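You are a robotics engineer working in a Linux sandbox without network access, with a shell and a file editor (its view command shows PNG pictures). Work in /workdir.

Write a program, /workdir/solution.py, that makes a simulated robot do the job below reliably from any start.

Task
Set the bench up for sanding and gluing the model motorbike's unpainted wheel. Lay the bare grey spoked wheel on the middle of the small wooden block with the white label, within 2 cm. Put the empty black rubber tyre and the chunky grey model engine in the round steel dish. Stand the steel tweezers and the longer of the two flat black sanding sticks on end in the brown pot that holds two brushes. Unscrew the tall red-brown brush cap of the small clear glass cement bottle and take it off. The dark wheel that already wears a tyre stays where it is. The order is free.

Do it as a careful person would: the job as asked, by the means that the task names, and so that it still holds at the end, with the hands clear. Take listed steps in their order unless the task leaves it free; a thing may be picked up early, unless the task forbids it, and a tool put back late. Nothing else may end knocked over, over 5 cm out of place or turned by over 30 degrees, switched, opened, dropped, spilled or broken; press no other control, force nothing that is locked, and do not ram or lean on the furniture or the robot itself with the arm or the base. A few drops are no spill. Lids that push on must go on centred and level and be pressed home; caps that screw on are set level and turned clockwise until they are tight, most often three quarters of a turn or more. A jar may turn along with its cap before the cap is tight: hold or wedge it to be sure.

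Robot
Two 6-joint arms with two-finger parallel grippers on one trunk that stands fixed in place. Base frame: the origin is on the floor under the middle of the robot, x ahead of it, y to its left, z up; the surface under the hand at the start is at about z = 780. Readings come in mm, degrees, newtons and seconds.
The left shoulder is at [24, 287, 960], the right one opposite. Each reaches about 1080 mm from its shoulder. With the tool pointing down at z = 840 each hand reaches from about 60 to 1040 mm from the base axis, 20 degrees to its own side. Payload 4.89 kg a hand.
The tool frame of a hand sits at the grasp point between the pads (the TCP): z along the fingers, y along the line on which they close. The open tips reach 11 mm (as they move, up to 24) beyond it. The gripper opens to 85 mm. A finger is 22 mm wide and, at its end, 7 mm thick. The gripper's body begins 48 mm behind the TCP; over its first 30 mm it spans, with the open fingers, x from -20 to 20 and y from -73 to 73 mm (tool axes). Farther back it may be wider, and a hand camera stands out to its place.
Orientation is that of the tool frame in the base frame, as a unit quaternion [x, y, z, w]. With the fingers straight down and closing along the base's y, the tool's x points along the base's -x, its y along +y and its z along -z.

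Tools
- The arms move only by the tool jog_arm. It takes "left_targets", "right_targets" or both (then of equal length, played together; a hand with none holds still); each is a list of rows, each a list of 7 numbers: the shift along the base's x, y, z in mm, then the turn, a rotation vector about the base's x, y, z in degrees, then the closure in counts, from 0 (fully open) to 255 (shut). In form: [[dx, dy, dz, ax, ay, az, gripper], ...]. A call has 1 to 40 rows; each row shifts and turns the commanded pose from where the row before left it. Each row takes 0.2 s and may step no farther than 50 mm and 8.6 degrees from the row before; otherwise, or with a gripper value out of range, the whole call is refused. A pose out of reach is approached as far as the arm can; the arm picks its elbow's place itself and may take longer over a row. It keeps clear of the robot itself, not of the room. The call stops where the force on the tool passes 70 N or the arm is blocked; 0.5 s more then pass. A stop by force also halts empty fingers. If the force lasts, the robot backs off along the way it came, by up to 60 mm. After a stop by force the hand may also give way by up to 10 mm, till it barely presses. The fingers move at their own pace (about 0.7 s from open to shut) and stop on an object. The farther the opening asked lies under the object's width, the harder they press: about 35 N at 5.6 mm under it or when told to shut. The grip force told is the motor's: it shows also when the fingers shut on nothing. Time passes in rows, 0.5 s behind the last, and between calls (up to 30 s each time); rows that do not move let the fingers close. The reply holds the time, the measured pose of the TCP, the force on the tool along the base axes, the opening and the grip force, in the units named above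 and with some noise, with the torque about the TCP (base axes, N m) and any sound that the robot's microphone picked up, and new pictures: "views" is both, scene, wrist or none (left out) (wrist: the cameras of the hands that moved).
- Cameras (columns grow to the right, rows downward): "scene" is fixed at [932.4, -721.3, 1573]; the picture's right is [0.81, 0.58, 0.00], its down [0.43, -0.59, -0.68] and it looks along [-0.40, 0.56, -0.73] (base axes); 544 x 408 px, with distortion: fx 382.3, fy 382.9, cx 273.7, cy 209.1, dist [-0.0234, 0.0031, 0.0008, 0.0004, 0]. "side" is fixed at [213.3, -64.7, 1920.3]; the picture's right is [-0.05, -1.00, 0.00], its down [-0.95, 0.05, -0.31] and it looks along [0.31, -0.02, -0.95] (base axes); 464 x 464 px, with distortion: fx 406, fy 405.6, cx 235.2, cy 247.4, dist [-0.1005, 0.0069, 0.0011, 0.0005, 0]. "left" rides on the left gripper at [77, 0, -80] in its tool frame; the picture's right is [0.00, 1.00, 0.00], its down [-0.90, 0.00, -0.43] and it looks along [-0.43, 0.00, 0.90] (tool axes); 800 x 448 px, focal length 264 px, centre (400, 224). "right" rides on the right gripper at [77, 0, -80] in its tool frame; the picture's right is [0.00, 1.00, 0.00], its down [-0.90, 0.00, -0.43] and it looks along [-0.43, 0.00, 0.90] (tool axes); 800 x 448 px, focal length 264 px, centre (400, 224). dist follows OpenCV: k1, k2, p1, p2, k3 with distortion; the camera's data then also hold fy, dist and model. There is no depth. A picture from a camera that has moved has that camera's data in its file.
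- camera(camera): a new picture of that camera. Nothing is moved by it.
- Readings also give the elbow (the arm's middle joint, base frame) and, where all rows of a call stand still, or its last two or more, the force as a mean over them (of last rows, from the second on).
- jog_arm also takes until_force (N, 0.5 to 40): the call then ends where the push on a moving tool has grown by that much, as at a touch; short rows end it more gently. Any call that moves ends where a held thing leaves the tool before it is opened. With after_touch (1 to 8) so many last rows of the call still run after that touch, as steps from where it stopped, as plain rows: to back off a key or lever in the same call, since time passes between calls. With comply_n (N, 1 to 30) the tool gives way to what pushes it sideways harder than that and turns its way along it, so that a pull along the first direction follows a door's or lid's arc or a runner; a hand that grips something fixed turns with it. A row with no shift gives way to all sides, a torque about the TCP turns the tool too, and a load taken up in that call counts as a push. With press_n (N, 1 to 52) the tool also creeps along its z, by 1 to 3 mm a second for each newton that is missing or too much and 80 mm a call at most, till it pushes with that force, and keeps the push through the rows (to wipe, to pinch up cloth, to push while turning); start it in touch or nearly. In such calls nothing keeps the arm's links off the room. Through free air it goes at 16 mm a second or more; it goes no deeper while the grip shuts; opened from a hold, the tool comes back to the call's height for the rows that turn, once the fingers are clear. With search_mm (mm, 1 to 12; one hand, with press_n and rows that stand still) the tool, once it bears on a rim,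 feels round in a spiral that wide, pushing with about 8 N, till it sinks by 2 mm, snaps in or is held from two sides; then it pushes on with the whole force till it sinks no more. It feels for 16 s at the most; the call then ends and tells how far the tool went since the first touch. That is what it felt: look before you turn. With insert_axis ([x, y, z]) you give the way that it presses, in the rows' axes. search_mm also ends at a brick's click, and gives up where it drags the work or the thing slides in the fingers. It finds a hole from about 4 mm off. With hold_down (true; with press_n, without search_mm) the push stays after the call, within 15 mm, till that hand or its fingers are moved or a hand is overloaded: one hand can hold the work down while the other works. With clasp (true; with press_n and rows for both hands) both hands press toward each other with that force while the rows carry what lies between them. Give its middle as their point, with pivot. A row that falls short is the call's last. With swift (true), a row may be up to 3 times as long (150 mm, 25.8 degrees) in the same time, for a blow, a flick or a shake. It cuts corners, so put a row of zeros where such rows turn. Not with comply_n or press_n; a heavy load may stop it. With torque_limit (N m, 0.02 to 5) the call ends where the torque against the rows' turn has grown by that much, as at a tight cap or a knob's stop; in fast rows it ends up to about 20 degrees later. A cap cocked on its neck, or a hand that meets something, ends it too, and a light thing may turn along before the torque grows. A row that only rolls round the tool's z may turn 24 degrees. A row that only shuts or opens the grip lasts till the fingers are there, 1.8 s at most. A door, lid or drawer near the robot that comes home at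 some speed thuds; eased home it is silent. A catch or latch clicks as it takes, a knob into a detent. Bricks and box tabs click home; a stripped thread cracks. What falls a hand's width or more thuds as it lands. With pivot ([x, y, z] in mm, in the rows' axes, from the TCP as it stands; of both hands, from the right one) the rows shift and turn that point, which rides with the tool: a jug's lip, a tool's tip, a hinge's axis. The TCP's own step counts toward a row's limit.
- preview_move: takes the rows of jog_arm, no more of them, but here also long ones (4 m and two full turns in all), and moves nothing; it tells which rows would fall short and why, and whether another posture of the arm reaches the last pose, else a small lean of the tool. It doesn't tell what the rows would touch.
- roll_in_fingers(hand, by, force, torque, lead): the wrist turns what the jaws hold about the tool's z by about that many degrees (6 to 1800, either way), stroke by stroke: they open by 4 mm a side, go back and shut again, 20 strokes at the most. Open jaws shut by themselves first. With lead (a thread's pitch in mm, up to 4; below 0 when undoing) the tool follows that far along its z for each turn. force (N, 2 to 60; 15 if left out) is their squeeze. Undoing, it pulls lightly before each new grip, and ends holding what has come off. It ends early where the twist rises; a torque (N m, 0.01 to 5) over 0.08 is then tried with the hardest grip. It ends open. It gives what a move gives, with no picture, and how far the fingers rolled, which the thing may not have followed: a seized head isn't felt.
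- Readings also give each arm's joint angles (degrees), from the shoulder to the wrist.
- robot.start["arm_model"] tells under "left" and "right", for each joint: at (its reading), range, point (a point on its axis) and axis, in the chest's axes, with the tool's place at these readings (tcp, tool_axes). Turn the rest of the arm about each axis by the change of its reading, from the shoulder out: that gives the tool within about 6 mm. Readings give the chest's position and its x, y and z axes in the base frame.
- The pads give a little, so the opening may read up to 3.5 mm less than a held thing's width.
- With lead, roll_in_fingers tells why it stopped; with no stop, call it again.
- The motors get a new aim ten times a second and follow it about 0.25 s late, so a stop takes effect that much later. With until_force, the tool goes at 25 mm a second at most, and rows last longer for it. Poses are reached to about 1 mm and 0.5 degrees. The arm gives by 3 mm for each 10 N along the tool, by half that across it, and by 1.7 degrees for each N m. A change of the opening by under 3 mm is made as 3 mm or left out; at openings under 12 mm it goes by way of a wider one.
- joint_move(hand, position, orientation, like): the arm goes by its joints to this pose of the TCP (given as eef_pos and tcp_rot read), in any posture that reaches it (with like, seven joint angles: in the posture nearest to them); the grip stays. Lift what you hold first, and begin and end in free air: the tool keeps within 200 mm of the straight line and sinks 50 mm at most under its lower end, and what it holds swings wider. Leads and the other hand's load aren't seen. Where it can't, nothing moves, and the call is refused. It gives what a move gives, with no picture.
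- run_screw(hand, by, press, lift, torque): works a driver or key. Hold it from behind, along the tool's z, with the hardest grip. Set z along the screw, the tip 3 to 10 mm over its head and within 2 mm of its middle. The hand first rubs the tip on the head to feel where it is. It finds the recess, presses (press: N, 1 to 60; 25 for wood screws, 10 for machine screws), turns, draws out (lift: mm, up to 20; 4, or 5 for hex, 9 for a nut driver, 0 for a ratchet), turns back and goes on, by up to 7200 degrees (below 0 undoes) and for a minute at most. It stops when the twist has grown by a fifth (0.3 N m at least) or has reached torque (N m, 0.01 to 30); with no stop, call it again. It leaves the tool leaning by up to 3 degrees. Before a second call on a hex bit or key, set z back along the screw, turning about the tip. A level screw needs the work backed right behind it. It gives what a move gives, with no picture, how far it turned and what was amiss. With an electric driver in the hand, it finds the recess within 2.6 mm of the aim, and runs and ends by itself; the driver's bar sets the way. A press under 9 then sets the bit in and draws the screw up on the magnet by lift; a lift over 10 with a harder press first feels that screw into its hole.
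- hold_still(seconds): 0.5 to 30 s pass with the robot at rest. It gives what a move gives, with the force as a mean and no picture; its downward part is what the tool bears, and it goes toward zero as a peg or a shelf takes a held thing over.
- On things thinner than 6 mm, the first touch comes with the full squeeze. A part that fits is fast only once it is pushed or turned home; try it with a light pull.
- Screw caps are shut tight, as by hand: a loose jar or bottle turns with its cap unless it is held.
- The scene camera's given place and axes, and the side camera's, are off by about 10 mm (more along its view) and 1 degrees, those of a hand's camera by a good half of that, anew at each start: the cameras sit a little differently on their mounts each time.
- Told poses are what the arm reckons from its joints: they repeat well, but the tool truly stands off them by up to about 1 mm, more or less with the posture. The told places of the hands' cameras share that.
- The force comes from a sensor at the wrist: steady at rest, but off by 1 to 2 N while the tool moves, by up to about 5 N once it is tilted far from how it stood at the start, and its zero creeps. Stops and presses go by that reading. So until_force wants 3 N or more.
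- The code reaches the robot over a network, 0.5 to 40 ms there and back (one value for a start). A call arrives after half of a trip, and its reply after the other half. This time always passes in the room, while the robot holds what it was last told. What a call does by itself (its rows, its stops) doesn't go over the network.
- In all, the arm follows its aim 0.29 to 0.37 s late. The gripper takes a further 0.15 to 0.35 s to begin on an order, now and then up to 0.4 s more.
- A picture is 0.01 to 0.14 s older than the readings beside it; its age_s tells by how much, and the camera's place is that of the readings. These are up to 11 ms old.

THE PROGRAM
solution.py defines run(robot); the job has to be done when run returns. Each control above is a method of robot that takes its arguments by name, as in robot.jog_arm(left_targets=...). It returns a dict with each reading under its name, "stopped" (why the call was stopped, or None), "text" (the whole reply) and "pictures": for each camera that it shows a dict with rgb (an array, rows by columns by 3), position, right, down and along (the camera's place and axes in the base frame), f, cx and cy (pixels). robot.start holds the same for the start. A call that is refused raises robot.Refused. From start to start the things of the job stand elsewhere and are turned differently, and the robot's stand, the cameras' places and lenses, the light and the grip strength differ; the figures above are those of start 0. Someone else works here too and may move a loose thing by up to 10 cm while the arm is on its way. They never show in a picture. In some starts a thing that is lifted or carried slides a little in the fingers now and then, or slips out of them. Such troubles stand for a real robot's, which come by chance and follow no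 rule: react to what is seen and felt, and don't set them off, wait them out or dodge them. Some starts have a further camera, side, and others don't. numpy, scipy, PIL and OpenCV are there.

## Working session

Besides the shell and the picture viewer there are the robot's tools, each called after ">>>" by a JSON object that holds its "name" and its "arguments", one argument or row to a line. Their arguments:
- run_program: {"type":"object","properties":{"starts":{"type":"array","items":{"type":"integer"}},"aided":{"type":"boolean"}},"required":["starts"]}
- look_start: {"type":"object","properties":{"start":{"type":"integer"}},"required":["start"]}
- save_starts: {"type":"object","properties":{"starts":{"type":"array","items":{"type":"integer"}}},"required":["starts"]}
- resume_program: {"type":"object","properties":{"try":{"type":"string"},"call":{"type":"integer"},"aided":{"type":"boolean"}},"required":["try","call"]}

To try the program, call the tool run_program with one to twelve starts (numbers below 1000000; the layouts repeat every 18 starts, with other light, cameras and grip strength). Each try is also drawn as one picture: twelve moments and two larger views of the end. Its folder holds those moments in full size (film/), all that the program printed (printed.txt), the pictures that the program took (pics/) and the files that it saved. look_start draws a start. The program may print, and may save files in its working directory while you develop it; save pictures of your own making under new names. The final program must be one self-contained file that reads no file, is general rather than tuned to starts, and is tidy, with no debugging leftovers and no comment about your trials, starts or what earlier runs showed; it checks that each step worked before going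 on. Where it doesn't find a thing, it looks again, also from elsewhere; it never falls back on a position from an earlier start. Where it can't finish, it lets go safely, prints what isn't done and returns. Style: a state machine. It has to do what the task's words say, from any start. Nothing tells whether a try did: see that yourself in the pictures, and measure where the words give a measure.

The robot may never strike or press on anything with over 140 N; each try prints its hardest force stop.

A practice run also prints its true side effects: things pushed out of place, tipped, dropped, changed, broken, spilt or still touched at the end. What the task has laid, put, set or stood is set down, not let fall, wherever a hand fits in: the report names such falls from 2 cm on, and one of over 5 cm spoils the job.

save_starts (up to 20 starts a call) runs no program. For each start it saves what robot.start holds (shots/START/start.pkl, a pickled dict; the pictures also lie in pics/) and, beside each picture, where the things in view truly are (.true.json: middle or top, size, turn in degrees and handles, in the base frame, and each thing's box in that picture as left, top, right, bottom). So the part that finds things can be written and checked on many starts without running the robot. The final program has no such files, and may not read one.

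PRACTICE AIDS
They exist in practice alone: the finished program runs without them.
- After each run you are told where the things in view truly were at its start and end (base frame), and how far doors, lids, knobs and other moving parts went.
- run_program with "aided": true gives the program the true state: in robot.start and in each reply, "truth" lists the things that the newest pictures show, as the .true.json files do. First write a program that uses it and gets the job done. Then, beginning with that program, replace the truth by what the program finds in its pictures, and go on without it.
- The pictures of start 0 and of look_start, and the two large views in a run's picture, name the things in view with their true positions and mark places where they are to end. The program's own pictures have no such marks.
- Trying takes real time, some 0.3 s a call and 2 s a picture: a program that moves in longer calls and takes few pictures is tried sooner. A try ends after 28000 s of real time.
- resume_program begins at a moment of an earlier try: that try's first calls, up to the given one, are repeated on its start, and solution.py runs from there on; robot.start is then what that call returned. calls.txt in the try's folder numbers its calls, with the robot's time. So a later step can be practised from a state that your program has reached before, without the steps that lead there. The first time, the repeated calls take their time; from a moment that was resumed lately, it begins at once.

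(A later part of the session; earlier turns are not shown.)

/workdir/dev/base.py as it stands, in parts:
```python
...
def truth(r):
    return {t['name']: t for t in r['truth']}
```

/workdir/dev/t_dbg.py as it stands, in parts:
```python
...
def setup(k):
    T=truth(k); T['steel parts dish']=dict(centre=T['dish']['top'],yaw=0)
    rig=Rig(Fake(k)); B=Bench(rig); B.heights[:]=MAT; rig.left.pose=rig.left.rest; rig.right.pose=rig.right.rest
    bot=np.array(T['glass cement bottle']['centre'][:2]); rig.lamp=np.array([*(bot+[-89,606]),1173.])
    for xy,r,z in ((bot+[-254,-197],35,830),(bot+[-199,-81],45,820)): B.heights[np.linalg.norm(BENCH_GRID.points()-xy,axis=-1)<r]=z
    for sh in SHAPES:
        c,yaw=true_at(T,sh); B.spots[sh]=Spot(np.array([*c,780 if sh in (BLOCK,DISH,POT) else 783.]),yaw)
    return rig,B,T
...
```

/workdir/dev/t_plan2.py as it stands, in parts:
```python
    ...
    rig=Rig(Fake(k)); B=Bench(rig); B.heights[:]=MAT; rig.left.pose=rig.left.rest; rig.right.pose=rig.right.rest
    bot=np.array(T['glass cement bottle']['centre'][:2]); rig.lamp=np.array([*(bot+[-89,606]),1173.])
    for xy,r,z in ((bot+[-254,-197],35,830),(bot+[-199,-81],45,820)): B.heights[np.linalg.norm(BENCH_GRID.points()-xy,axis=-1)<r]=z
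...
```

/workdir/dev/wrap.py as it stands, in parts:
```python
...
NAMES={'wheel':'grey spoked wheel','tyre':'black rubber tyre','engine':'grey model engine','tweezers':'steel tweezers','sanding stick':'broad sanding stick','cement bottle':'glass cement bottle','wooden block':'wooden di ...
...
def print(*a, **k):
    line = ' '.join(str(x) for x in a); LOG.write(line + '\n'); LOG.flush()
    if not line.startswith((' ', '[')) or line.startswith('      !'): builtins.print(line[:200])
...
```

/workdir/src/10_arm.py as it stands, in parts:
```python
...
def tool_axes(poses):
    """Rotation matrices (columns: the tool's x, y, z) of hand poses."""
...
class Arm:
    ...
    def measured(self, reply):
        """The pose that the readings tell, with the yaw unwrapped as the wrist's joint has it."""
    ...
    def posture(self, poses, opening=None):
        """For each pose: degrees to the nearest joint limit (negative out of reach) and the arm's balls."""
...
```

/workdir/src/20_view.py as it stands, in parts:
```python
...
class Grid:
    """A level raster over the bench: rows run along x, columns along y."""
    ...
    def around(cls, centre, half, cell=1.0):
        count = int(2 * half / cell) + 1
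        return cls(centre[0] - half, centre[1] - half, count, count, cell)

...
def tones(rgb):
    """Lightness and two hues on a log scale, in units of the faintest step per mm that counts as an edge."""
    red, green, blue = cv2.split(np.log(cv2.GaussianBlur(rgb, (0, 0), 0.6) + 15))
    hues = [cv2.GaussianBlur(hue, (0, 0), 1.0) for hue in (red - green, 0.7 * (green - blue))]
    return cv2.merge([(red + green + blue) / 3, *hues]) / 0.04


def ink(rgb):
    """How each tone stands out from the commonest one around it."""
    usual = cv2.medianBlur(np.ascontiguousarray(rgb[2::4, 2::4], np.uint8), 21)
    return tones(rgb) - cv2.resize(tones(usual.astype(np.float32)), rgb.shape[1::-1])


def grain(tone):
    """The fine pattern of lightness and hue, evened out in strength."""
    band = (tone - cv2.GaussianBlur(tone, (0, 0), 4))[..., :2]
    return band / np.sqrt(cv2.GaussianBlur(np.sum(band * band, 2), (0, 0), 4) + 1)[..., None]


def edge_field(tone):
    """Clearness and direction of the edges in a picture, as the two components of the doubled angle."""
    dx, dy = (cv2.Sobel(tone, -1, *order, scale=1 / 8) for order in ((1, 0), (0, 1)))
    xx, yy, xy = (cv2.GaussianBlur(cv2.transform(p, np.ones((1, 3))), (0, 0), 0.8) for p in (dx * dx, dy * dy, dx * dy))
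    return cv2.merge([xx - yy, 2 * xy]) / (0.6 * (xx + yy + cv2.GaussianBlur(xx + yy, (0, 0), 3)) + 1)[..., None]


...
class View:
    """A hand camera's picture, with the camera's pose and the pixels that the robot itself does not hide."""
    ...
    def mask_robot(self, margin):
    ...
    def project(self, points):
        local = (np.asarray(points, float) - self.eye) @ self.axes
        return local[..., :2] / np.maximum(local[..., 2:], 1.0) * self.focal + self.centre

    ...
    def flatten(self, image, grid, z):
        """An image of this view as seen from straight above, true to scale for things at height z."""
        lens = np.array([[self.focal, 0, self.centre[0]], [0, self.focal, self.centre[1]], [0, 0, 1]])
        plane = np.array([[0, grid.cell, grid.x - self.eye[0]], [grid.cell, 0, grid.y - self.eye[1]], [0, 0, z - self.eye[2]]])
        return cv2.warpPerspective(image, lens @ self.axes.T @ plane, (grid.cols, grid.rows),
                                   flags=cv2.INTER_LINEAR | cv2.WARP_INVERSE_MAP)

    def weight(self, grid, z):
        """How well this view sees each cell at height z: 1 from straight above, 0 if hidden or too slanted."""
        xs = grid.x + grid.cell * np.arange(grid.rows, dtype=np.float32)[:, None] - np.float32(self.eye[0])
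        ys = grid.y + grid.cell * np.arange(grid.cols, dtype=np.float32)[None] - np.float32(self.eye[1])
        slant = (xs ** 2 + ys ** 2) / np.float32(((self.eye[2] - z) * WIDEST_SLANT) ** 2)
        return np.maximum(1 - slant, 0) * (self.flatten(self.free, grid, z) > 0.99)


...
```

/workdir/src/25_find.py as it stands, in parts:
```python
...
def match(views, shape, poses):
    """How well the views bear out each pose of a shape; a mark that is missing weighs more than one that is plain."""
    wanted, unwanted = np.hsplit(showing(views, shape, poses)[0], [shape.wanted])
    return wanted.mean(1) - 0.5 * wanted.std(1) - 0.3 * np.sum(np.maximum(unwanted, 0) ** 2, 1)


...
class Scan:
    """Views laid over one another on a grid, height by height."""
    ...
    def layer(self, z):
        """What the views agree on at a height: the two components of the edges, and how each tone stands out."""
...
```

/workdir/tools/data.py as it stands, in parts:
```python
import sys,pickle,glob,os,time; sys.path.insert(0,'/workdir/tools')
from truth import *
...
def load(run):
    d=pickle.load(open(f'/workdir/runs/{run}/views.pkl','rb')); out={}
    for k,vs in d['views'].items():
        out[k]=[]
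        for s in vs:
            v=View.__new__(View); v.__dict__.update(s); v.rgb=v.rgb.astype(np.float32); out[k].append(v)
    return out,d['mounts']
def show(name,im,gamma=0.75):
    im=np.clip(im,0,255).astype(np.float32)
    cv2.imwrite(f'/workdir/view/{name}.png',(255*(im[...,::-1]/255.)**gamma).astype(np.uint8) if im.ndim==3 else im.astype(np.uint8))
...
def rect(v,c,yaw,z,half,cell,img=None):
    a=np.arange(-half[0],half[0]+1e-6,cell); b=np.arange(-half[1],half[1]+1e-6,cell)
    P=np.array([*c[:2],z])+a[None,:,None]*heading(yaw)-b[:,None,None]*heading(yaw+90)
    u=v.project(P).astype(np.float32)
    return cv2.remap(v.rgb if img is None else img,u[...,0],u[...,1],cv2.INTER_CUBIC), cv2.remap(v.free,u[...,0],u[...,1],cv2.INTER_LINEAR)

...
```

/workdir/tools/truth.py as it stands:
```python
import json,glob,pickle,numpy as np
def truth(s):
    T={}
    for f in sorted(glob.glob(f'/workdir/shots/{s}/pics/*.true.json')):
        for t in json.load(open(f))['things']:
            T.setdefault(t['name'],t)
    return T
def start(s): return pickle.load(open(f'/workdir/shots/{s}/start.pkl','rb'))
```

```bash
cd /workdir && grep -A22 -E '^== (225|226|228|238) ' runs/017_start106/replies.txt | grep -vE '^(right|chest)' | cut -c1-330; grep -A22 -E '^== (194) ' runs/017_start101/replies.txt | grep -E '==|force|stop' | cut -c1-300; sed -n '228p' runs/017_start106/calls.txt | cut -c1-300; ls runs/017_start106/pics | tail -30 | tr '\n' ' '
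```

```text
== 225 jog_arm set_down:sanding stick
t: 478.6
left_eef_pos: [217.6, -152.4, 996.9]
left_tcp_rot: [0.826, 0.372, -0.385, 0.177]
left_wrist_force: [1.0, 0.3, 3.4]
left_mean force: [0.91, 0.34, 3.34]
left_torque: [0.33, -0.16, -0.01]
left_opening: 21.7
left_grip_force: 20.9
left_joint angles: [42.0, 10.6, 0.0, 114.9, 126.6, 39.9, -89.0]
left_elbow: [113.0, 362.2, 1378.1]
left joints allow a turn about the tool's z of: [80.0, -260.0]
== 226 jog_arm set_down:sanding stick
t: 480.4
left_eef_pos: [217.9, -152.8, 989.2]
left_tcp_rot: [0.825, 0.372, -0.386, 0.177]
left_wrist_force: [1.1, -0.3, 3.8]
left_torque: [0.22, -0.06, -0.04]
left_opening: 21.7
left_grip_force: 20.2
left_joint angles: [42.0, 11.3, 0.0, 115.5, 127.9, 39.7, -89.0]
left_elbow: [117.2, 359.0, 1377.1]
left joints allow a turn about the tool's z of: [80.0, -260.0]
stopped in row 4 (left hand): the force on the tool changed by as much as was asked; the commanded pose now lies on the row's line, as far along as the tool got
== 227 jog_arm recover:sanding stick
--
== 228 jog_arm carry:sanding stick
t: 486.8
left_eef_pos: [206.0, -149.6, 1034.2]
left_tcp_rot: [0.192, 0.975, -0.021, 0.112]
left_wrist_force: [-0.1, 0.4, 0.2]
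left_torque: [-0.04, 0.03, 0.01]
left_opening: 21.7
left_grip_force: 19.8
left_joint angles: [66.3, 9.6, 0.0, 99.1, 118.1, 99.1, 43.2]
left_elbow: [81.9, 352.0, 1379.0]
left hand out of reach, approached as far as the arm can: row 19 (row 19: the arm would meet the other arm; short by 1.0 mm and 7.0 degrees)
left joints allow a turn about the tool's z of: [210.0, -130.0]
== 229 jog_arm recover:sanding stick
--
== 238 jog_arm carry:sanding stick
t: 508.2
left_eef_pos: [215.8, -143.1, 1011.1]
left_tcp_rot: [0.131, 0.991, 0.002, 0.0]
left_wrist_force: [-0.1, 0.3, 0.5]
left_torque: [-0.02, 0.0, 0.02]
left_opening: 21.7
left_grip_force: 20.1
left_joint angles: [61.4, 13.1, 0.0, 94.8, 107.8, 90.1, 46.2]
left_elbow: [100.0, 332.1, 1374.0]
left hand out of reach, approached as far as the arm can: row 18 (row 18: the arm would meet the other arm; short by 5.0 mm and 8.0 degrees)
left joints allow a turn about the tool's z of: [220.0, -120.0]
== 239 jog_arm recover:sanding stick
== 194 jog_arm set_down:tweezers
left_wrist_force: [0.3, -0.2, -0.9]
left_grip_force: 36.5
right_wrist_force: [0.4, 0.4, -0.2]
right_grip_force: 0.2
stopped in row 11 (left hand): the force on the tool changed by as much as was asked; the commanded pose now lies on the row's line, as far along as the tool got
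== 195 jog_arm recover:tweezers
228 486.8 s jog_arm
242_right.json 242_right.png 247_left.json 247_left.png 258_left.json 258_left.png 266_left.json 266_left.png 268_left.json 268_left.png 270_left.json 270_left.png 273_left.json 273_left.png 277_left.json 277_left.png 279_left.json 279_left.png 281_left.json 281_left.png 283_left.json 283_left.png 286_left.json 286_left.png 288_left.json 288_left.png 290_left.json 290_left.png 292_left.json 292_left.png 
```

```bash
cd /workdir && cat > tools/logs.py <<'E'
import sys; sys.path.insert(0,'/workdir/tools')
from data import *
def views(run,pred=lambda d:True,full=True):
    L=[d for d in pickle.load(open(f'/workdir/runs/{run}/log.pkl','rb')) if pred(d)]
    for d in L:
        v=View.__new__(View); v.__dict__.update(d['view']); v.rgb=d.pop('rgb').astype(np.float32); d['v']=v
        if full: v.mask_robot(13); v.tone=tones(v.rgb); v.ink=ink(v.rgb); v.grain=grain(v.tone); v.edges=edge_field(v.tone)
    return L
def tile(ims,cols):
    h=max(i.shape[0] for i in ims); w=max(i.shape[1] for i in ims); rows=-(-len(ims)//cols); o=np.zeros((rows*h,cols*w,3),np.float32)
    for k,i in enumerate(ims): o[k//cols*h:k//cols*h+i.shape[0],k%cols*w:k%cols*w+i.shape[1]]=i if i.ndim==3 else i[...,None]
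    return o
def dot(im,u,c=(255,0,0),r=2):
    for p in np.reshape(u,(-1,2)): cv2.circle(im,(int(round(p[0])),int(round(p[1]))),r,c,-1)
E
cat > dev/v_lamp.py <<'E'
import sys; sys.path.insert(0,'tools')
from logs import *
ims=[]
for s in (101,106,105):
    L=views(f'017_start{s}',lambda d:d['tag'].startswith('survey') and d['pose'][4]>50,False)
    b=np.array(truth(s%18)['glass cement bottle']['centre'][:2]); lamp=np.array([*(b+[-89,606]),1173.]); print(lamp)
    for d in L:
        im=d['v'].rgb.copy(); dot(im,d['v'].project(lamp),r=4); ims.append(cv2.resize(im,None,fx=.55,fy=.55,interpolation=cv2.INTER_AREA))
show('a',tile(ims,3),1)
E
python3 dev/v_lamp.py
```

```text
[ 690.  518. 1173.]
[ 690.  568. 1173.]
[ 790.  518. 1173.]
```

View /workdir/view/a.png

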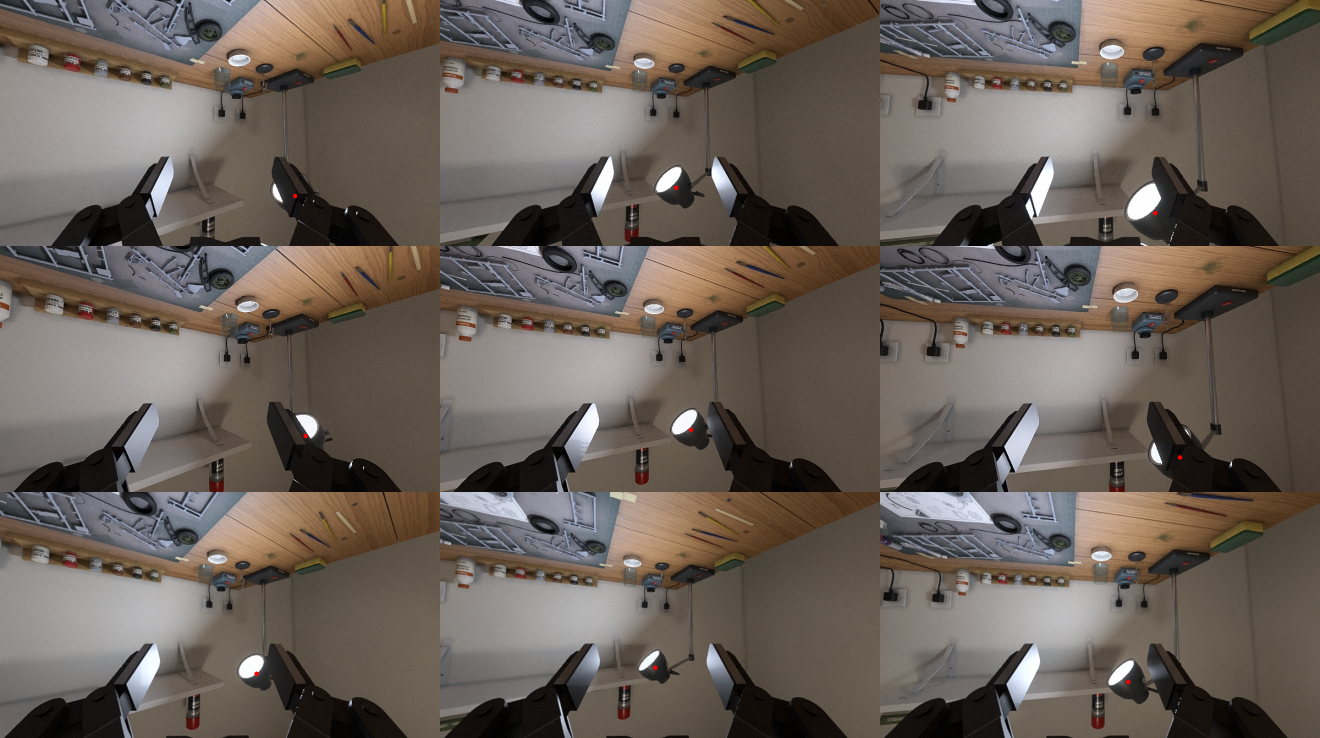

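```bash
cd /workdir && cat > dev/t_slide.py <<'E'
import sys; sys.path.insert(0,'tools')
from logs import *
import re
np.set_printoptions(suppress=True,precision=0,linewidth=200)
for run in sys.argv[1:]:
    txt=open(f'runs/{run}/replies.txt').read().split('== ')[1:]; R={}
    for b in txt:
        n=int(b.split()[0]); d={}
        for k,v in re.findall(r'^(\w+): (\[.*\]|[-\d.]+)$',b,re.M): d[k]=np.array(eval(v))
        d['tag']=b.split('\n')[0].split(' ',2)[2]; R[n]=d
    last={}
    print(run)
    for l in open(f'runs/{run}/log.txt'):
        m=re.match(r'\s+~(\d+) (.*?) \[(.*?)\] -> \[(.*?)\] yaw (\S+)->(\S+)',l)
        if not m: continue
        n=int(m[1]); p=np.array(m[4].split(),float); d=R[n]
        hs=[h for h in ('left','right') if h+'_eef_pos' in d and np.linalg.norm(d[h+'_eef_pos']-p)<80 and d[h+'_grip_force']>4]
        if not hs: 
            print('   free',l.strip()); continue
        h=hs[-1]; q=Rotation.from_quat(d[h+'_tcp_rot']).as_matrix().T@(p-d[h+'_eef_pos'])
        last.setdefault(m[2],[]).append(f"{n}:{q}")
    for k,v in last.items(): print('  ',k,' '.join(v[:9]))
E
python3 dev/t_slide.py 017_start101 017_start103 017_start105 017_start106 017_start107 | cut -c1-260
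```

```text
017_start101
   free ~61 curved black tubing [711.  21. 784.] -> [711.  19. 788.] yaw None->None
   free ~62 curved black tubing [711.  19. 788.] -> [711.  21. 784.] yaw None->None
   free ~151 black rubber tyre [253.  91. 814.] -> [250.  93. 814.] yaw None->None
   free ~151 grey model engine [232.  99. 807.] -> [227. 101. 807.] yaw -105.0->-101.0
   free ~152 black rubber tyre [250.  93. 814.] -> [247.  93. 854.] yaw None->None
   free ~153 black rubber tyre [247.  93. 854.] -> [249.  83. 814.] yaw None->None
   free ~153 grey model engine [225. 100. 807.] -> [228. 103. 807.] yaw -97.0->-91.0
   free ~308 brown brush cap [688. -25. 797.] -> [689. -21. 799.] yaw -61.0->-102.0
   free ~310 lamp head [ 690.  518. 1173.] -> [ 643.  555. 1173.] yaw None->None
   grey spoked wheel 66:[ 0.  0. 16.] 67:[ 0.  0. 16.] 69:[ 0. -0. 16.] 71:[ 1. -0. 15.]
   grey model engine 110:[-8.  2. 20.] 111:[-7.  3. 20.] 113:[-8.  2. 20.] 115:[-8.  2. 19.]
   black rubber tyre 145:[  0. -25.  16.] 146:[  0. -24.  18.] 148:[ -0. -24.  17.] 150:[  0. -21.   7.]
   steel tweezers 189:[25. -4. 51.] 190:[25. -5. 51.] 192:[25. -5. 51.] 194:[26. -5. 50.] 195:[26. -4. 51.] 196:[26. -4. 50.] 198:[26. -3. 50.] 200:[25. -4. 50.] 202:[25. -4. 50.]
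   broad sanding stick 239:[32. -0. 48.] 240:[32.  0. 47.] 242:[32. -1. 48.] 244:[31. -0. 48.]
   brown brush cap 300:[23. -0. -0.] 302:[ 65.  -0. -24.] 306:[ 9. -0. 32.] 307:[10.  0. 33.]
   curved black tubing 307:[-28.  29.   2.]
   grey engine plate 307:[-44.  24. -23.]
017_start103
   free ~147 grey model engine [404. 140. 807.] -> [408. 140. 807.] yaw -32.0->-37.0
   free ~148 black rubber tyre [399. 125. 814.] -> [401. 119. 815.] yaw None->None
   free ~187 steel tweezers [745. 107. 803.] -> [536. -44. 784.] yaw 116.0->-154.0
   free ~238 steel tweezers [ 377. -181.  844.] -> [ 375. -182.  840.] yaw 95.0->100.0
   free ~341 brown brush cap [928.  14. 874.] -> [535.  67. 809.] yaw -31.0->86.0
   grey spoked wheel 64:[ 2.  1. 16.] 65:[ 2.  0. 16.] 67:[ 2.  0. 16.] 69:[ 2.  0. 15.]
   grey model engine 107:[ 9. -2. 20.] 108:[ 9. -2. 20.] 110:[ 9. -2. 19.] 112:[ 9. -2. 20.]
   black rubber tyre 141:[-0. 24. 18.] 142:[-0. 24. 17.] 144:[-0. 24. 17.] 146:[ 1. 20.  7.]
   steel tweezers 186:[27. -4. 42.] 232:[24.  2. 42.] 233:[25.  2. 43.] 235:[25.  2. 42.] 237:[24.  3. 43.]
   broad sanding stick 275:[27.  0. 54.] 276:[26.  0. 55.] 278:[26.  0. 55.] 280:[26.  0. 55.]
   brown brush cap 335:[ 9. -0. 35.] 337:[ 9.  0. 35.]
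017_start105
   free ~149 black rubber tyre [416.  48. 814.] -> [419.  46. 814.] yaw None->None
   free ~149 grey model engine [433.  36. 807.] -> [436.  33. 807.] yaw -130.0->-132.0
   free ~193 steel tweezers [ 375. -197.  840.] -> [ 381. -202.  839.] yaw -50.0->-32.0
   free ~194 steel tweezers [ 381. -202.  839.] -> [ 377. -208.  838.] yaw -32.0->-8.0
   free ~290 brown brush cap [764. -73. 797.] -> [764. -69. 800.] yaw -31.0->-82.0
   grey spoked wheel 64:[ 0.  0. 15.] 65:[ 0. -1. 16.] 67:[ 0. -1. 16.] 69:[ 0. -1. 15.]
   grey model engine 108:[-6.  2. 21.] 109:[-6.  2. 20.] 111:[-5.  2. 20.] 113:[-5.  2. 20.]
   black rubber tyre 143:[ 1. 23. 18.] 144:[-1. 24. 18.] 146:[-1. 23. 19.] 148:[-0. 19.  7.]
   steel tweezers 187:[21. -2. 47.] 188:[21. -4. 46.] 190:[21. -5. 47.] 192:[21. -3. 46.]
   broad sanding stick 222:[27.  1. 56.] 223:[27.  0. 56.] 225:[28. -0. 56.] 227:[28. -1. 55.]
   brown brush cap 282:[23. -1.  2.] 284:[ 66.  -2. -24.] 288:[12. -0. 33.] 289:[12.  0. 33.]
017_start106
   free ~139 black rubber tyre [736. 270. 790.] -> [739. 265. 793.] yaw None->None
   free ~148 steel parts dish [384. 179. 801.] -> [382. 176. 801.] yaw 88.0->89.0
   free ~252 green paint brush [ 208. -136.  847.] -> [ 211. -132.  847.] yaw -132.0->-132.0
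   grey spoked wheel 64:[-1.  0. 15.] 65:[-1. -1. 16.] 67:[-0. -0. 16.] 69:[-1.  1. 15.]
   grey model engine 107:[-7.  2. 20.] 108:[-8.  2. 20.] 110:[-8.  3. 20.] 112:[-7.  3. 20.]
   black rubber tyre 142:[-0. 23. 17.] 143:[ 0. 24. 17.] 145:[ 0. 23. 17.] 147:[-1. 21.  9.]
   steel tweezers 185:[28. -3. 43.] 186:[29. -4. 44.] 188:[30. -4. 45.] 190:[29. -4. 45.]
   broad sanding stick 221:[32. -1. 47.] 222:[29.  0. 53.] 224:[30. -0. 53.] 226:[30. -1. 53.] 227:[30. -1. 53.] 228:[30. -0. 53.] 230:[28. -0. 55.] 232:[29.  0. 55.] 234:[28.  0. 54.]
017_start107
   free ~70 grey spoked wheel [424. 356. 806.] -> [423. 356. 803.] yaw -65.0->-65.0
   free ~142 black rubber tyre [837. 172. 790.] -> [834. 171. 790.] yaw None->None
   free ~152 grey model engine [ 394. -209.  807.] -> [ 395. -212.  807.] yaw -150.0->-154.0
   free ~291 brown brush cap [870. -39. 797.] -> [867. -38. 800.] yaw 70.0->89.0
   grey spoked wheel 64:[-0. -0. 15.] 65:[-1.  0. 10.] 67:[-1. -0.  9.] 69:[-1. -0. 10.]
   grey model engine 110:[-8.  2. 20.] 111:[-8.  2. 20.] 113:[-8.  2. 20.] 115:[-8.  3. 20.]
   black rubber tyre 145:[-0. 24. 18.] 146:[-0. 24. 16.] 148:[-1. 24. 17.] 150:[ 1. 19.  7.]
   steel tweezers 188:[24. -4. 50.] 189:[24. -4. 51.] 191:[25. -4. 51.] 193:[24. -4. 50.]
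   broad sanding stick 222:[33.  1. 49.] 223:[33.  1. 49.] 225:[33.  0. 52.] 227:[36. -0. 52.]
   white paint brush 227:[ 65. -18.  29.]
   brown brush cap 283:[10. -0. 32.] 285:[ 9. -0. 32.] 289:[10.  0. 31.] 290:[10.  0. 31.]
   grey engine plate 290:[-22. -18.   7.]
   curved black tubing 290:[-33.   6.  -8.]
```

```bash
cd /workdir && cat > dev/t_d6.py <<'E'
import sys; sys.path.insert(0,'dev')
from t_dbg import *
import re
rig,B,T=setup(16)
for pos,q,j in (([206.0,-149.6,1034.2],[0.192,0.975,-0.021,0.112],[66.3,9.6,0,99.1,118.1,99.1,43.2]),([215.8,-143.1,1011.1],[0.131,0.991,0.002,0],[61.4,13.1,0,94.8,107.8,90.1,46.2])):
    p=rig.left.measured({'left_eef_pos':pos,'left_tcp_rot':q,'left_joint angles':j}); s,c,r=rig.left.posture(p,21); _,b,z=rig.right.posture(rig.right.rest)
    a=np.linalg.norm(c[0][:,None]-b[0],axis=-1)-r[:,None]-z; i=np.unravel_index(a.argmin(),a.shape); print(p.round(),a.min(),i,c[0][i[0]].round(),b[0][i[1]].round(),np.sort(a.min(1))[:5].round(),np.argsort(a.min(1))[:5])
# lamp in 101
rig,B,T=setup(11); lamp=rig.lamp; out=[]
for b in open('runs/017_start101/replies.txt').read().split('== ')[1:]:
    d={k:np.array(eval(v)) for k,v in re.findall(r'^([\w ]+): (\[.*\]|[-\d.]+)$',b,re.M)}
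    if 'left_eef_pos' in d:
        p=rig.left.measured(d); s,c,r=rig.left.posture(p); g=np.linalg.norm(c[0]-lamp,axis=1)-r; out.append((g.min().round(),int(g.argmin()),b.split('\n')[0],p.round(),(c[0][g.argmin()]-lamp).round()))
for o in sorted(out,key=lambda o:o[0])[:8]: print(o)
E
python3 dev/t_d6.py; sed -i 's/; rig.lamp=np.array(\[\*(bot+\[-89,606\]),1173.\])$//' dev/t_plan2.py; grep -c 'rig.lamp' dev/t_plan2.py; export OMP_NUM_THREADS=1 OPENBLAS_NUM_THREADS=1; timeout 500 python3 dev/t_plan2.py 1 50 | cut -c1-200
```

```text
[ 206. -150. 1034.  -22.   13.] 23.113201277098312 (np.int64(12), np.int64(30)) [ 155. -129. 1270.] [ 143. -269. 1284.] [23. 43. 52. 60. 72.] [12  6 11 10  8]
[ 216. -143. 1011.  -15.   -0.] 30.547836674973468 (np.int64(12), np.int64(30)) [ 216. -143. 1253.] [ 143. -269. 1284.] [31. 54. 58. 71. 74.] [12  6 11 10 16]
(np.float64(94.0), 18, '127 jog_arm find_thing:tyre', array([730., 238., 899., -76.,   0.]), array([ -49., -131.,  -32.]))
(np.float64(117.0), 18, '129 jog_arm find_thing:tyre', array([810., 206., 899., -76.,   0.]), array([  35., -160.,  -32.]))
(np.float64(120.0), 18, '138 jog_arm approach:tyre', array([758., 232., 830., -70.,   0.]), array([ -22., -136., -101.]))
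(np.float64(121.0), 18, '139 jog_arm take:tyre', array([758., 232., 830., -70.,   0.]), array([ -21., -136., -101.]))
(np.float64(125.0), 18, '145 jog_arm take:tyre', array([759., 231., 825., -70.,  -0.]), array([ -19., -139., -105.]))
(np.float64(134.0), 25, '140 jog_arm take:tyre', array([758., 231., 809., -70.,   0.]), array([ -70., -140.,  -89.]))
(np.float64(134.0), 25, '141 jog_arm take:tyre', array([759., 231., 811., -70.,  -0.]), array([ -68., -143.,  -87.]))
(np.float64(134.0), 25, '142 jog_arm take:tyre', array([759., 231., 811., -70.,  -0.]), array([ -68., -143.,  -87.]))
0
0 l t0 28/31 | l t28 16/9 | l t15 24/4 | l t-40 26/26 | r t-30 17/3 | hold l 100/80 -3 22 | [-98. -32.] 9Traceback (most recent call last):
  File "/workdir/dev/t_plan2.py", line 20, in <module>
    m,p,side=choose_seat(rig,c,g,B.spots[c.goal],sides[c.goal]); sp=rig.gaps(g.arm,p)[:,0]
    ^^^^^^^^
TypeError: cannot unpack non-iterable NoneType object
```

```bash
cd /workdir && cat > dev/v_held.py <<'E'
import sys; sys.path.insert(0,'tools')
from logs import *
ims=[]
for name in ('sanding','tweezers'):
  for s in (101,103,105,106,107):
    L=views(f'017_start{s}',lambda d:d['tag'].startswith('carry:'+name),False)
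    d=L[0]; ims.append(d['v'].rgb[:400,290:510].copy())
show('a',tile(ims,5),0.8)
E
python3 dev/v_held.py; grep -h -B1 -A3 -i 'preview' runs/013_start0/printed.txt | head -20; cat dev/e9.py; head -c 1500 runs/013_start0/printed.txt
```

```text
import pickle
def run(robot):
    rig = Rig(robot); L, R = rig.left, rig.right
    rig.park(R); out = []; n = 0
    for xyz in ((880, 0, 830), (480, -100, 880), (450, 150, 880), (700, 100, 880)):
        rig.travel(L, np.array([xyz[0] * 0.85, xyz[1], 980, 0, 0.]))
        for tilt in (-70, -55, 35, 50, 60, 70):
            for yaw in range(-180, 181, 30):
                goal = np.array([*xyz, yaw, tilt], float)
                if L.posture(goal)[0][0] < 1: continue
                mid = np.array([*L.pose[:3], yaw, 0.]); rows, pose, axes = [], L.pose, L.axes
                for f in [*between(L.pose, mid, 100, 30), *between(mid, goal, 100, 30)]:
                    rows.append([*(f[:3] - pose[:3]).tolist(), *Rotation.from_matrix(tool_axes(f) @ axes.T).as_rotvec(degrees=True).tolist(), 0]); pose, axes = f, tool_axes(f)
                r = robot.preview_move(left_targets=rows); out.append((goal, len(rows), r['text']))
    pickle.dump(out, open('prev.pkl', 'wb'))
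```

View /workdir/view/a.png

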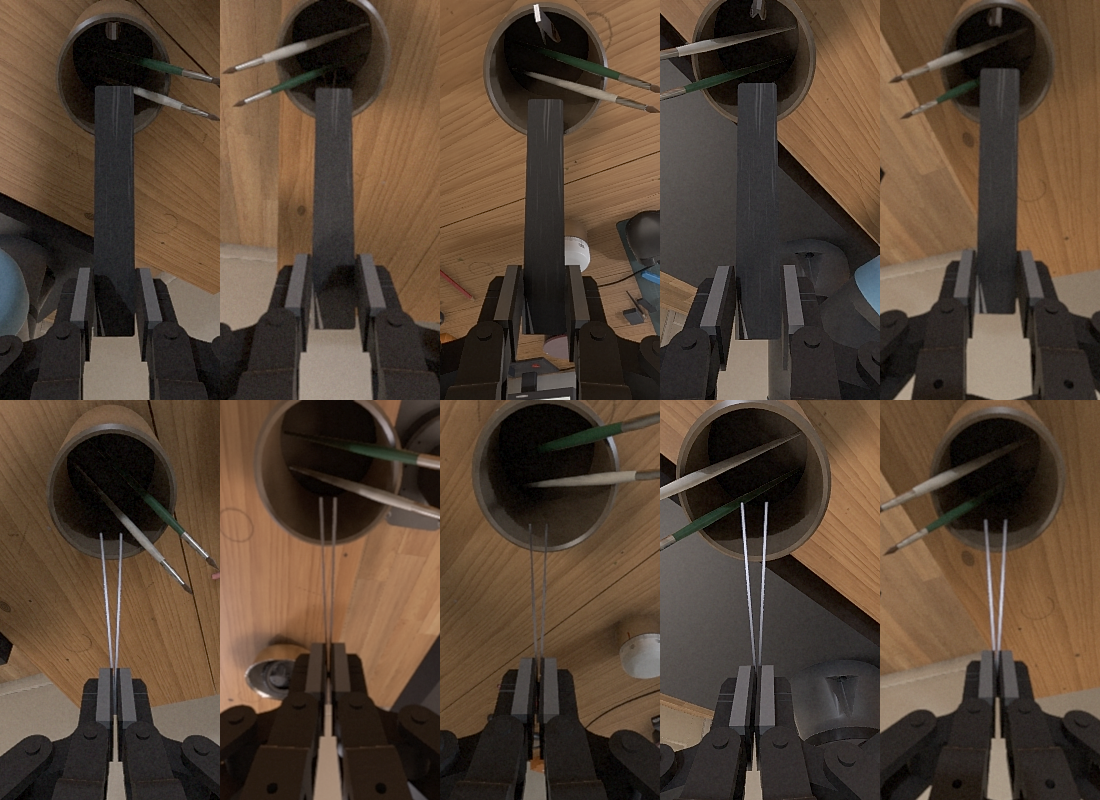

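```bash
cd /workdir && cat > dev/v_after.py <<'E'
import sys; sys.path.insert(0,'tools')
from logs import *
ims=[]
for name,key,z in (('wheel','wooden display base',800),('engine','steel parts dish',812),('tyre','steel parts dish',815),('tweezers','brush pot',865),('sanding','brush pot',865)):
  for run in ('016_start1','016_start6','017_start101','017_start103','017_start105','017_start107'):
    L=views(run,lambda d:d['tag'].startswith('check_place:'+name),False)
    d=L[1]; t=d['truth'].get(key) or dict(centre=d['truth']['dish']['top']); d['v'].free=np.ones((448,800),np.float32)
    ims.append(rect(d['v'],t['centre'],0,z,(75,66),0.72)[0])
show('a',tile(ims,6),0.75)
print(L[0]['truth']['broad sanding stick'])
E
python3 dev/v_after.py; python3 - <<'E'
import pickle
o=pickle.load(open('/workdir/runs/013_start0/prev.pkl','rb'))
import collections,re
c=collections.Counter(re.sub(r'[-\d.]+','#',t)[:260] for g,n,t in o)
for k,v in c.most_common(4): print(v,repr(k))
E
```

```text
{'name': 'broad sanding stick', 'centre': [367.0, -470.0, 855.0], 'size': [135.0, 22.0, 4.0], 'yaw': -108.0, 'tilt': 78, 'foot_top_z': [788.0, 921.0]}
209 'every row is in reach'
6 "left hand would fall short: row # (row #: the arm would meet the robot's body; short by # mm and # degrees; no clear posture reaches the last pose from here; it does with the tool turned by [#, #, #] degrees about the base axes)"
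```

View /workdir/view/a.png

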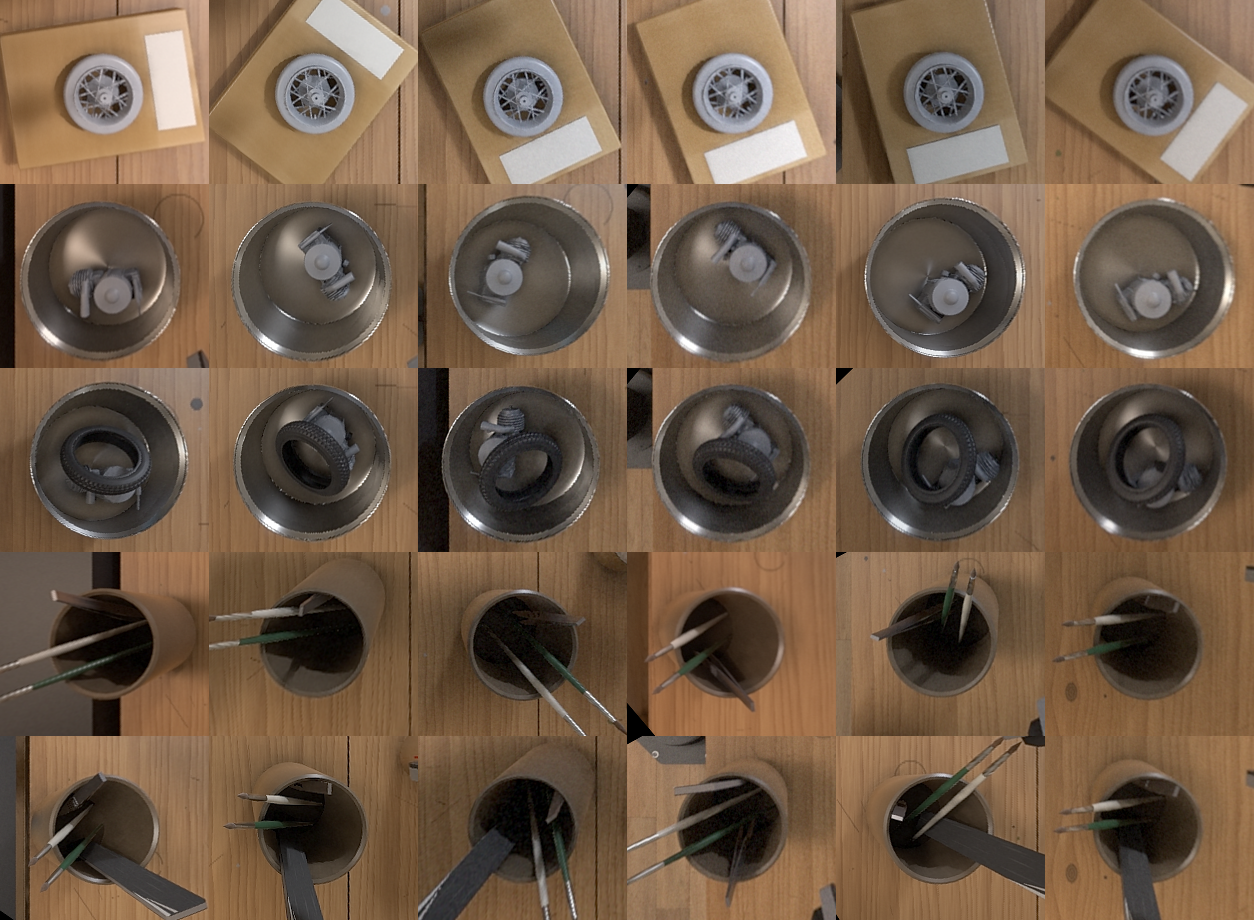

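```bash
cd /workdir && cat > dev/v_clut.py <<'E'
import sys; sys.path.insert(0,'tools')
from logs import *
ims=[];ims2=[]
for run,tag in (('017_start101','find_bottle'),('017_start107','find_bottle'),('017_start101','find_thing:wheel')):
    L=views(run,lambda d:d['tag'].startswith(tag))[-4:]
    c=L[-1]['truth']['glass cement bottle' if 'bottle' in tag else 'grey spoked wheel']['centre']
    sc=Scan([d['v'] for d in L],Grid.around(c,161.5,1.5)); lay=sc.layer(784)
    w=[v.weight(sc.grid,784)[...,None] for v in sc.views]; rgb=sum(v.flatten(v.rgb,sc.grid,784)*a for v,a in zip(sc.views,w))/(sum(w)+1e-3)
    k=np.linalg.norm(cv2.GaussianBlur(lay[...,2:],(0,0),0.8),axis=-1)
    ims.append(cv2.resize(rgb,None,fx=2,fy=2)); ims2.append(cv2.resize(cm(k,0,15),None,fx=2,fy=2))
show('a',tile(ims+ims2,3),0.8)
E
python3 dev/v_clut.py
```

```text
(no output)
```

View /workdir/view/a.png

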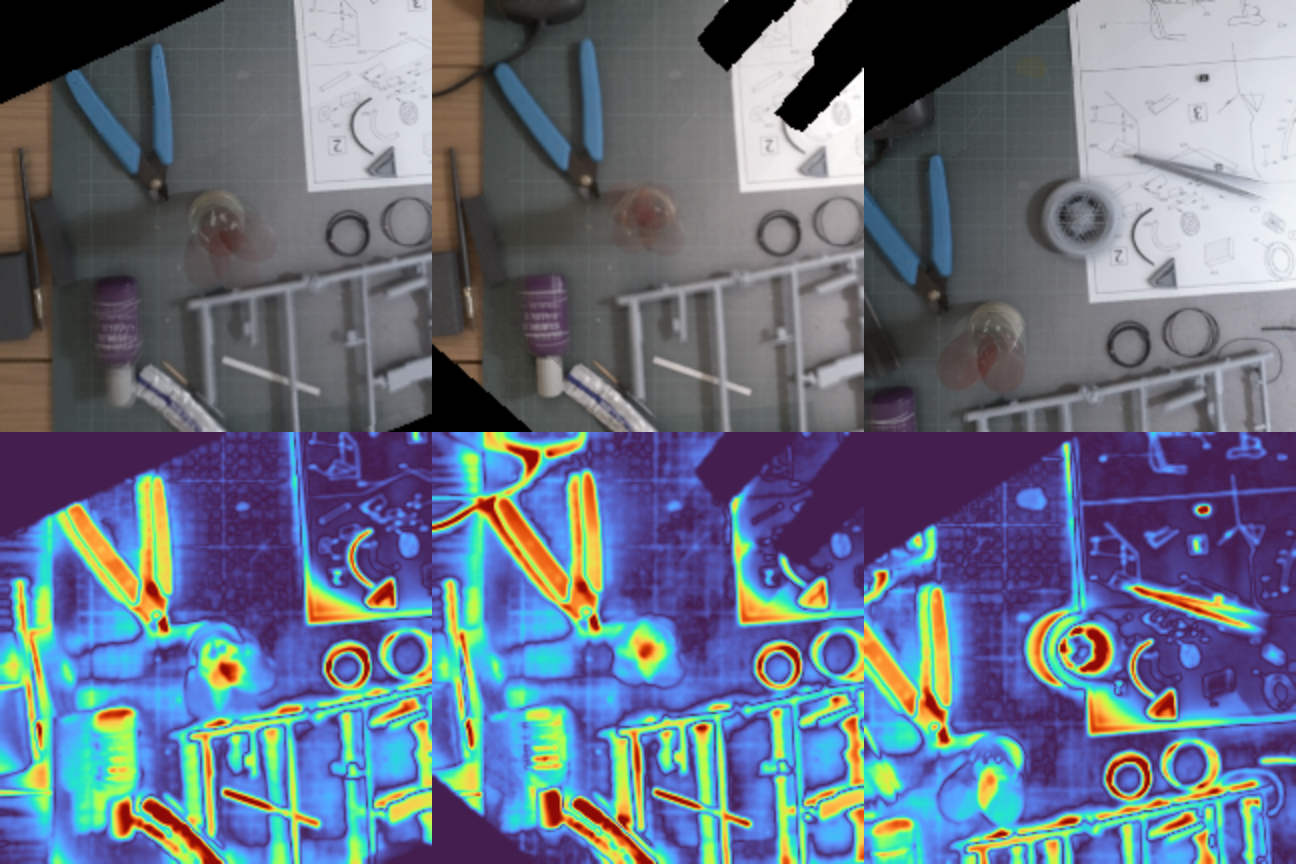

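```bash
cd /workdir && cat > dev/t_slide2.py <<'E'
import sys; sys.path.insert(0,'tools')
from logs import *
np.set_printoptions(suppress=True,precision=1,linewidth=200)
for run in sys.argv[1:]:
  for d in views(run,lambda d:len(d['load'])>0,False):
    n=NAMES.get(d['tag'].split(':')[1]); 
    if not n: continue
    t=d['truth'][n]; A=tool_axes(d['pose']); c=A.T@(t['centre']-d['pose'][:3]); l=d['load'][:,:3]
    o=f"{run[-3:]} {d['call']} {n[-8:]} tilt {d['pose'][4]:.0f} c {c} nominal {l.mean(0)} true tilt {t.get('tilt')} {t.get('foot_top_z')}"
    if len(l)>5:
        a=A@(l[-1]-l[0]); a/=np.linalg.norm(a); o+=f" expected {np.degrees(np.arcsin(abs(a[2]))):.0f}"
    if d['call']<236 or '106' not in run: print(o)
E
python3 dev/t_slide2.py 017_start106 017_start107 017_start103 016_start6
```

```text
106 66 ed wheel tilt 0 c [ 0.   0.5 15.9] nominal [0.  0.  8.1] true tilt 0 [814.0, 829.0]
106 109 l engine tilt 0 c [-7.7  2.6 20.5] nominal [-8.5 -0.5 14.8] true tilt 0 [829.0, 855.0]
106 144 ber tyre tilt 15 c [ 0.  23.3 17.3] nominal [ 0.2 25.3 16.3] true tilt None None
106 187 tweezers tilt 20 c [28.7 -4.  46.1] nominal [27.7  0.  39.2] true tilt 50 [871.0, 956.0] expected 50
106 223 ng stick tilt 20 c [28.7  1.6 53. ] nominal [32.8  0.  46.2] true tilt 56 [896.0, 1011.0] expected 50
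106 231 ng stick tilt 0 c [29.2  0.1 54.8] nominal [32.8  0.  46.2] true tilt 38 [863.0, 950.0] expected 30
106 233 ng stick tilt 0 c [29.9  0.1 54.8] nominal [32.8  0.  46.2] true tilt 38 [864.0, 950.0] expected 30
106 235 ng stick tilt 0 c [29.9 -0.  54.8] nominal [32.8  0.  46.2] true tilt 38 [863.0, 950.0] expected 30
107 66 ed wheel tilt 0 c [-1.3 -0.5 10.5] nominal [0.  0.  8.1] true tilt 0 [820.0, 835.0]
107 112 l engine tilt 0 c [-7.   2.1 20.5] nominal [-8.5 -0.5 14.8] true tilt 0 [829.0, 855.0]
107 147 ber tyre tilt 0 c [-0.2 24.3 17.4] nominal [-0.  25.3 13.8] true tilt None None
107 190 tweezers tilt 20 c [23.8 -3.6 50.6] nominal [23.2 -0.  44.7] true tilt 59 [870.0, 964.0] expected 60
107 224 ng stick tilt 20 c [33.1  0.  49.3] nominal [32.8 -0.  46.2] true tilt 50 [901.0, 1008.0] expected 50
103 66 ed wheel tilt 0 c [ 1.5  0.4 16.5] nominal [0.  0.  8.1] true tilt 0 [814.0, 829.0]
103 109 l engine tilt 0 c [ 9.4 -2.2 19.4] nominal [ 8.5  0.5 14.8] true tilt 1 [831.0, 857.0]
103 143 ber tyre tilt 0 c [-1.  24.7 18. ] nominal [ 0.  25.3 13.8] true tilt None None
103 234 tweezers tilt 20 c [24.5  1.9 41.9] nominal [27.7 -0.  39.2] true tilt 131 [877.0, 962.0] expected 50
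103 277 ng stick tilt 20 c [27.3  0.6 54.7] nominal [27.5 -0.  52.8] true tilt 60 [902.0, 1021.0] expected 60
rt6 66 ed wheel tilt 0 c [-0.6  0.4 15.9] nominal [0.  0.  8.1] true tilt 0 [813.0, 828.0]
rt6 111 l engine tilt 0 c [-7.9  2.2 20.5] nominal [-8.5 -0.5 14.8] true tilt 0 [829.0, 855.0]
rt6 145 ber tyre tilt 0 c [ 0.1 24.5 18.5] nominal [ 0.  25.3 13.8] true tilt None None
rt6 189 tweezers tilt 20 c [21.  -4.4 47.7] nominal [23.2  0.  44.7] true tilt 59 [873.0, 968.0] expected 60
rt6 224 ng stick tilt 20 c [33.2 -0.4 48.6] nominal [32.8 -0.  46.2] true tilt 50 [902.0, 1008.0] expected 50
```

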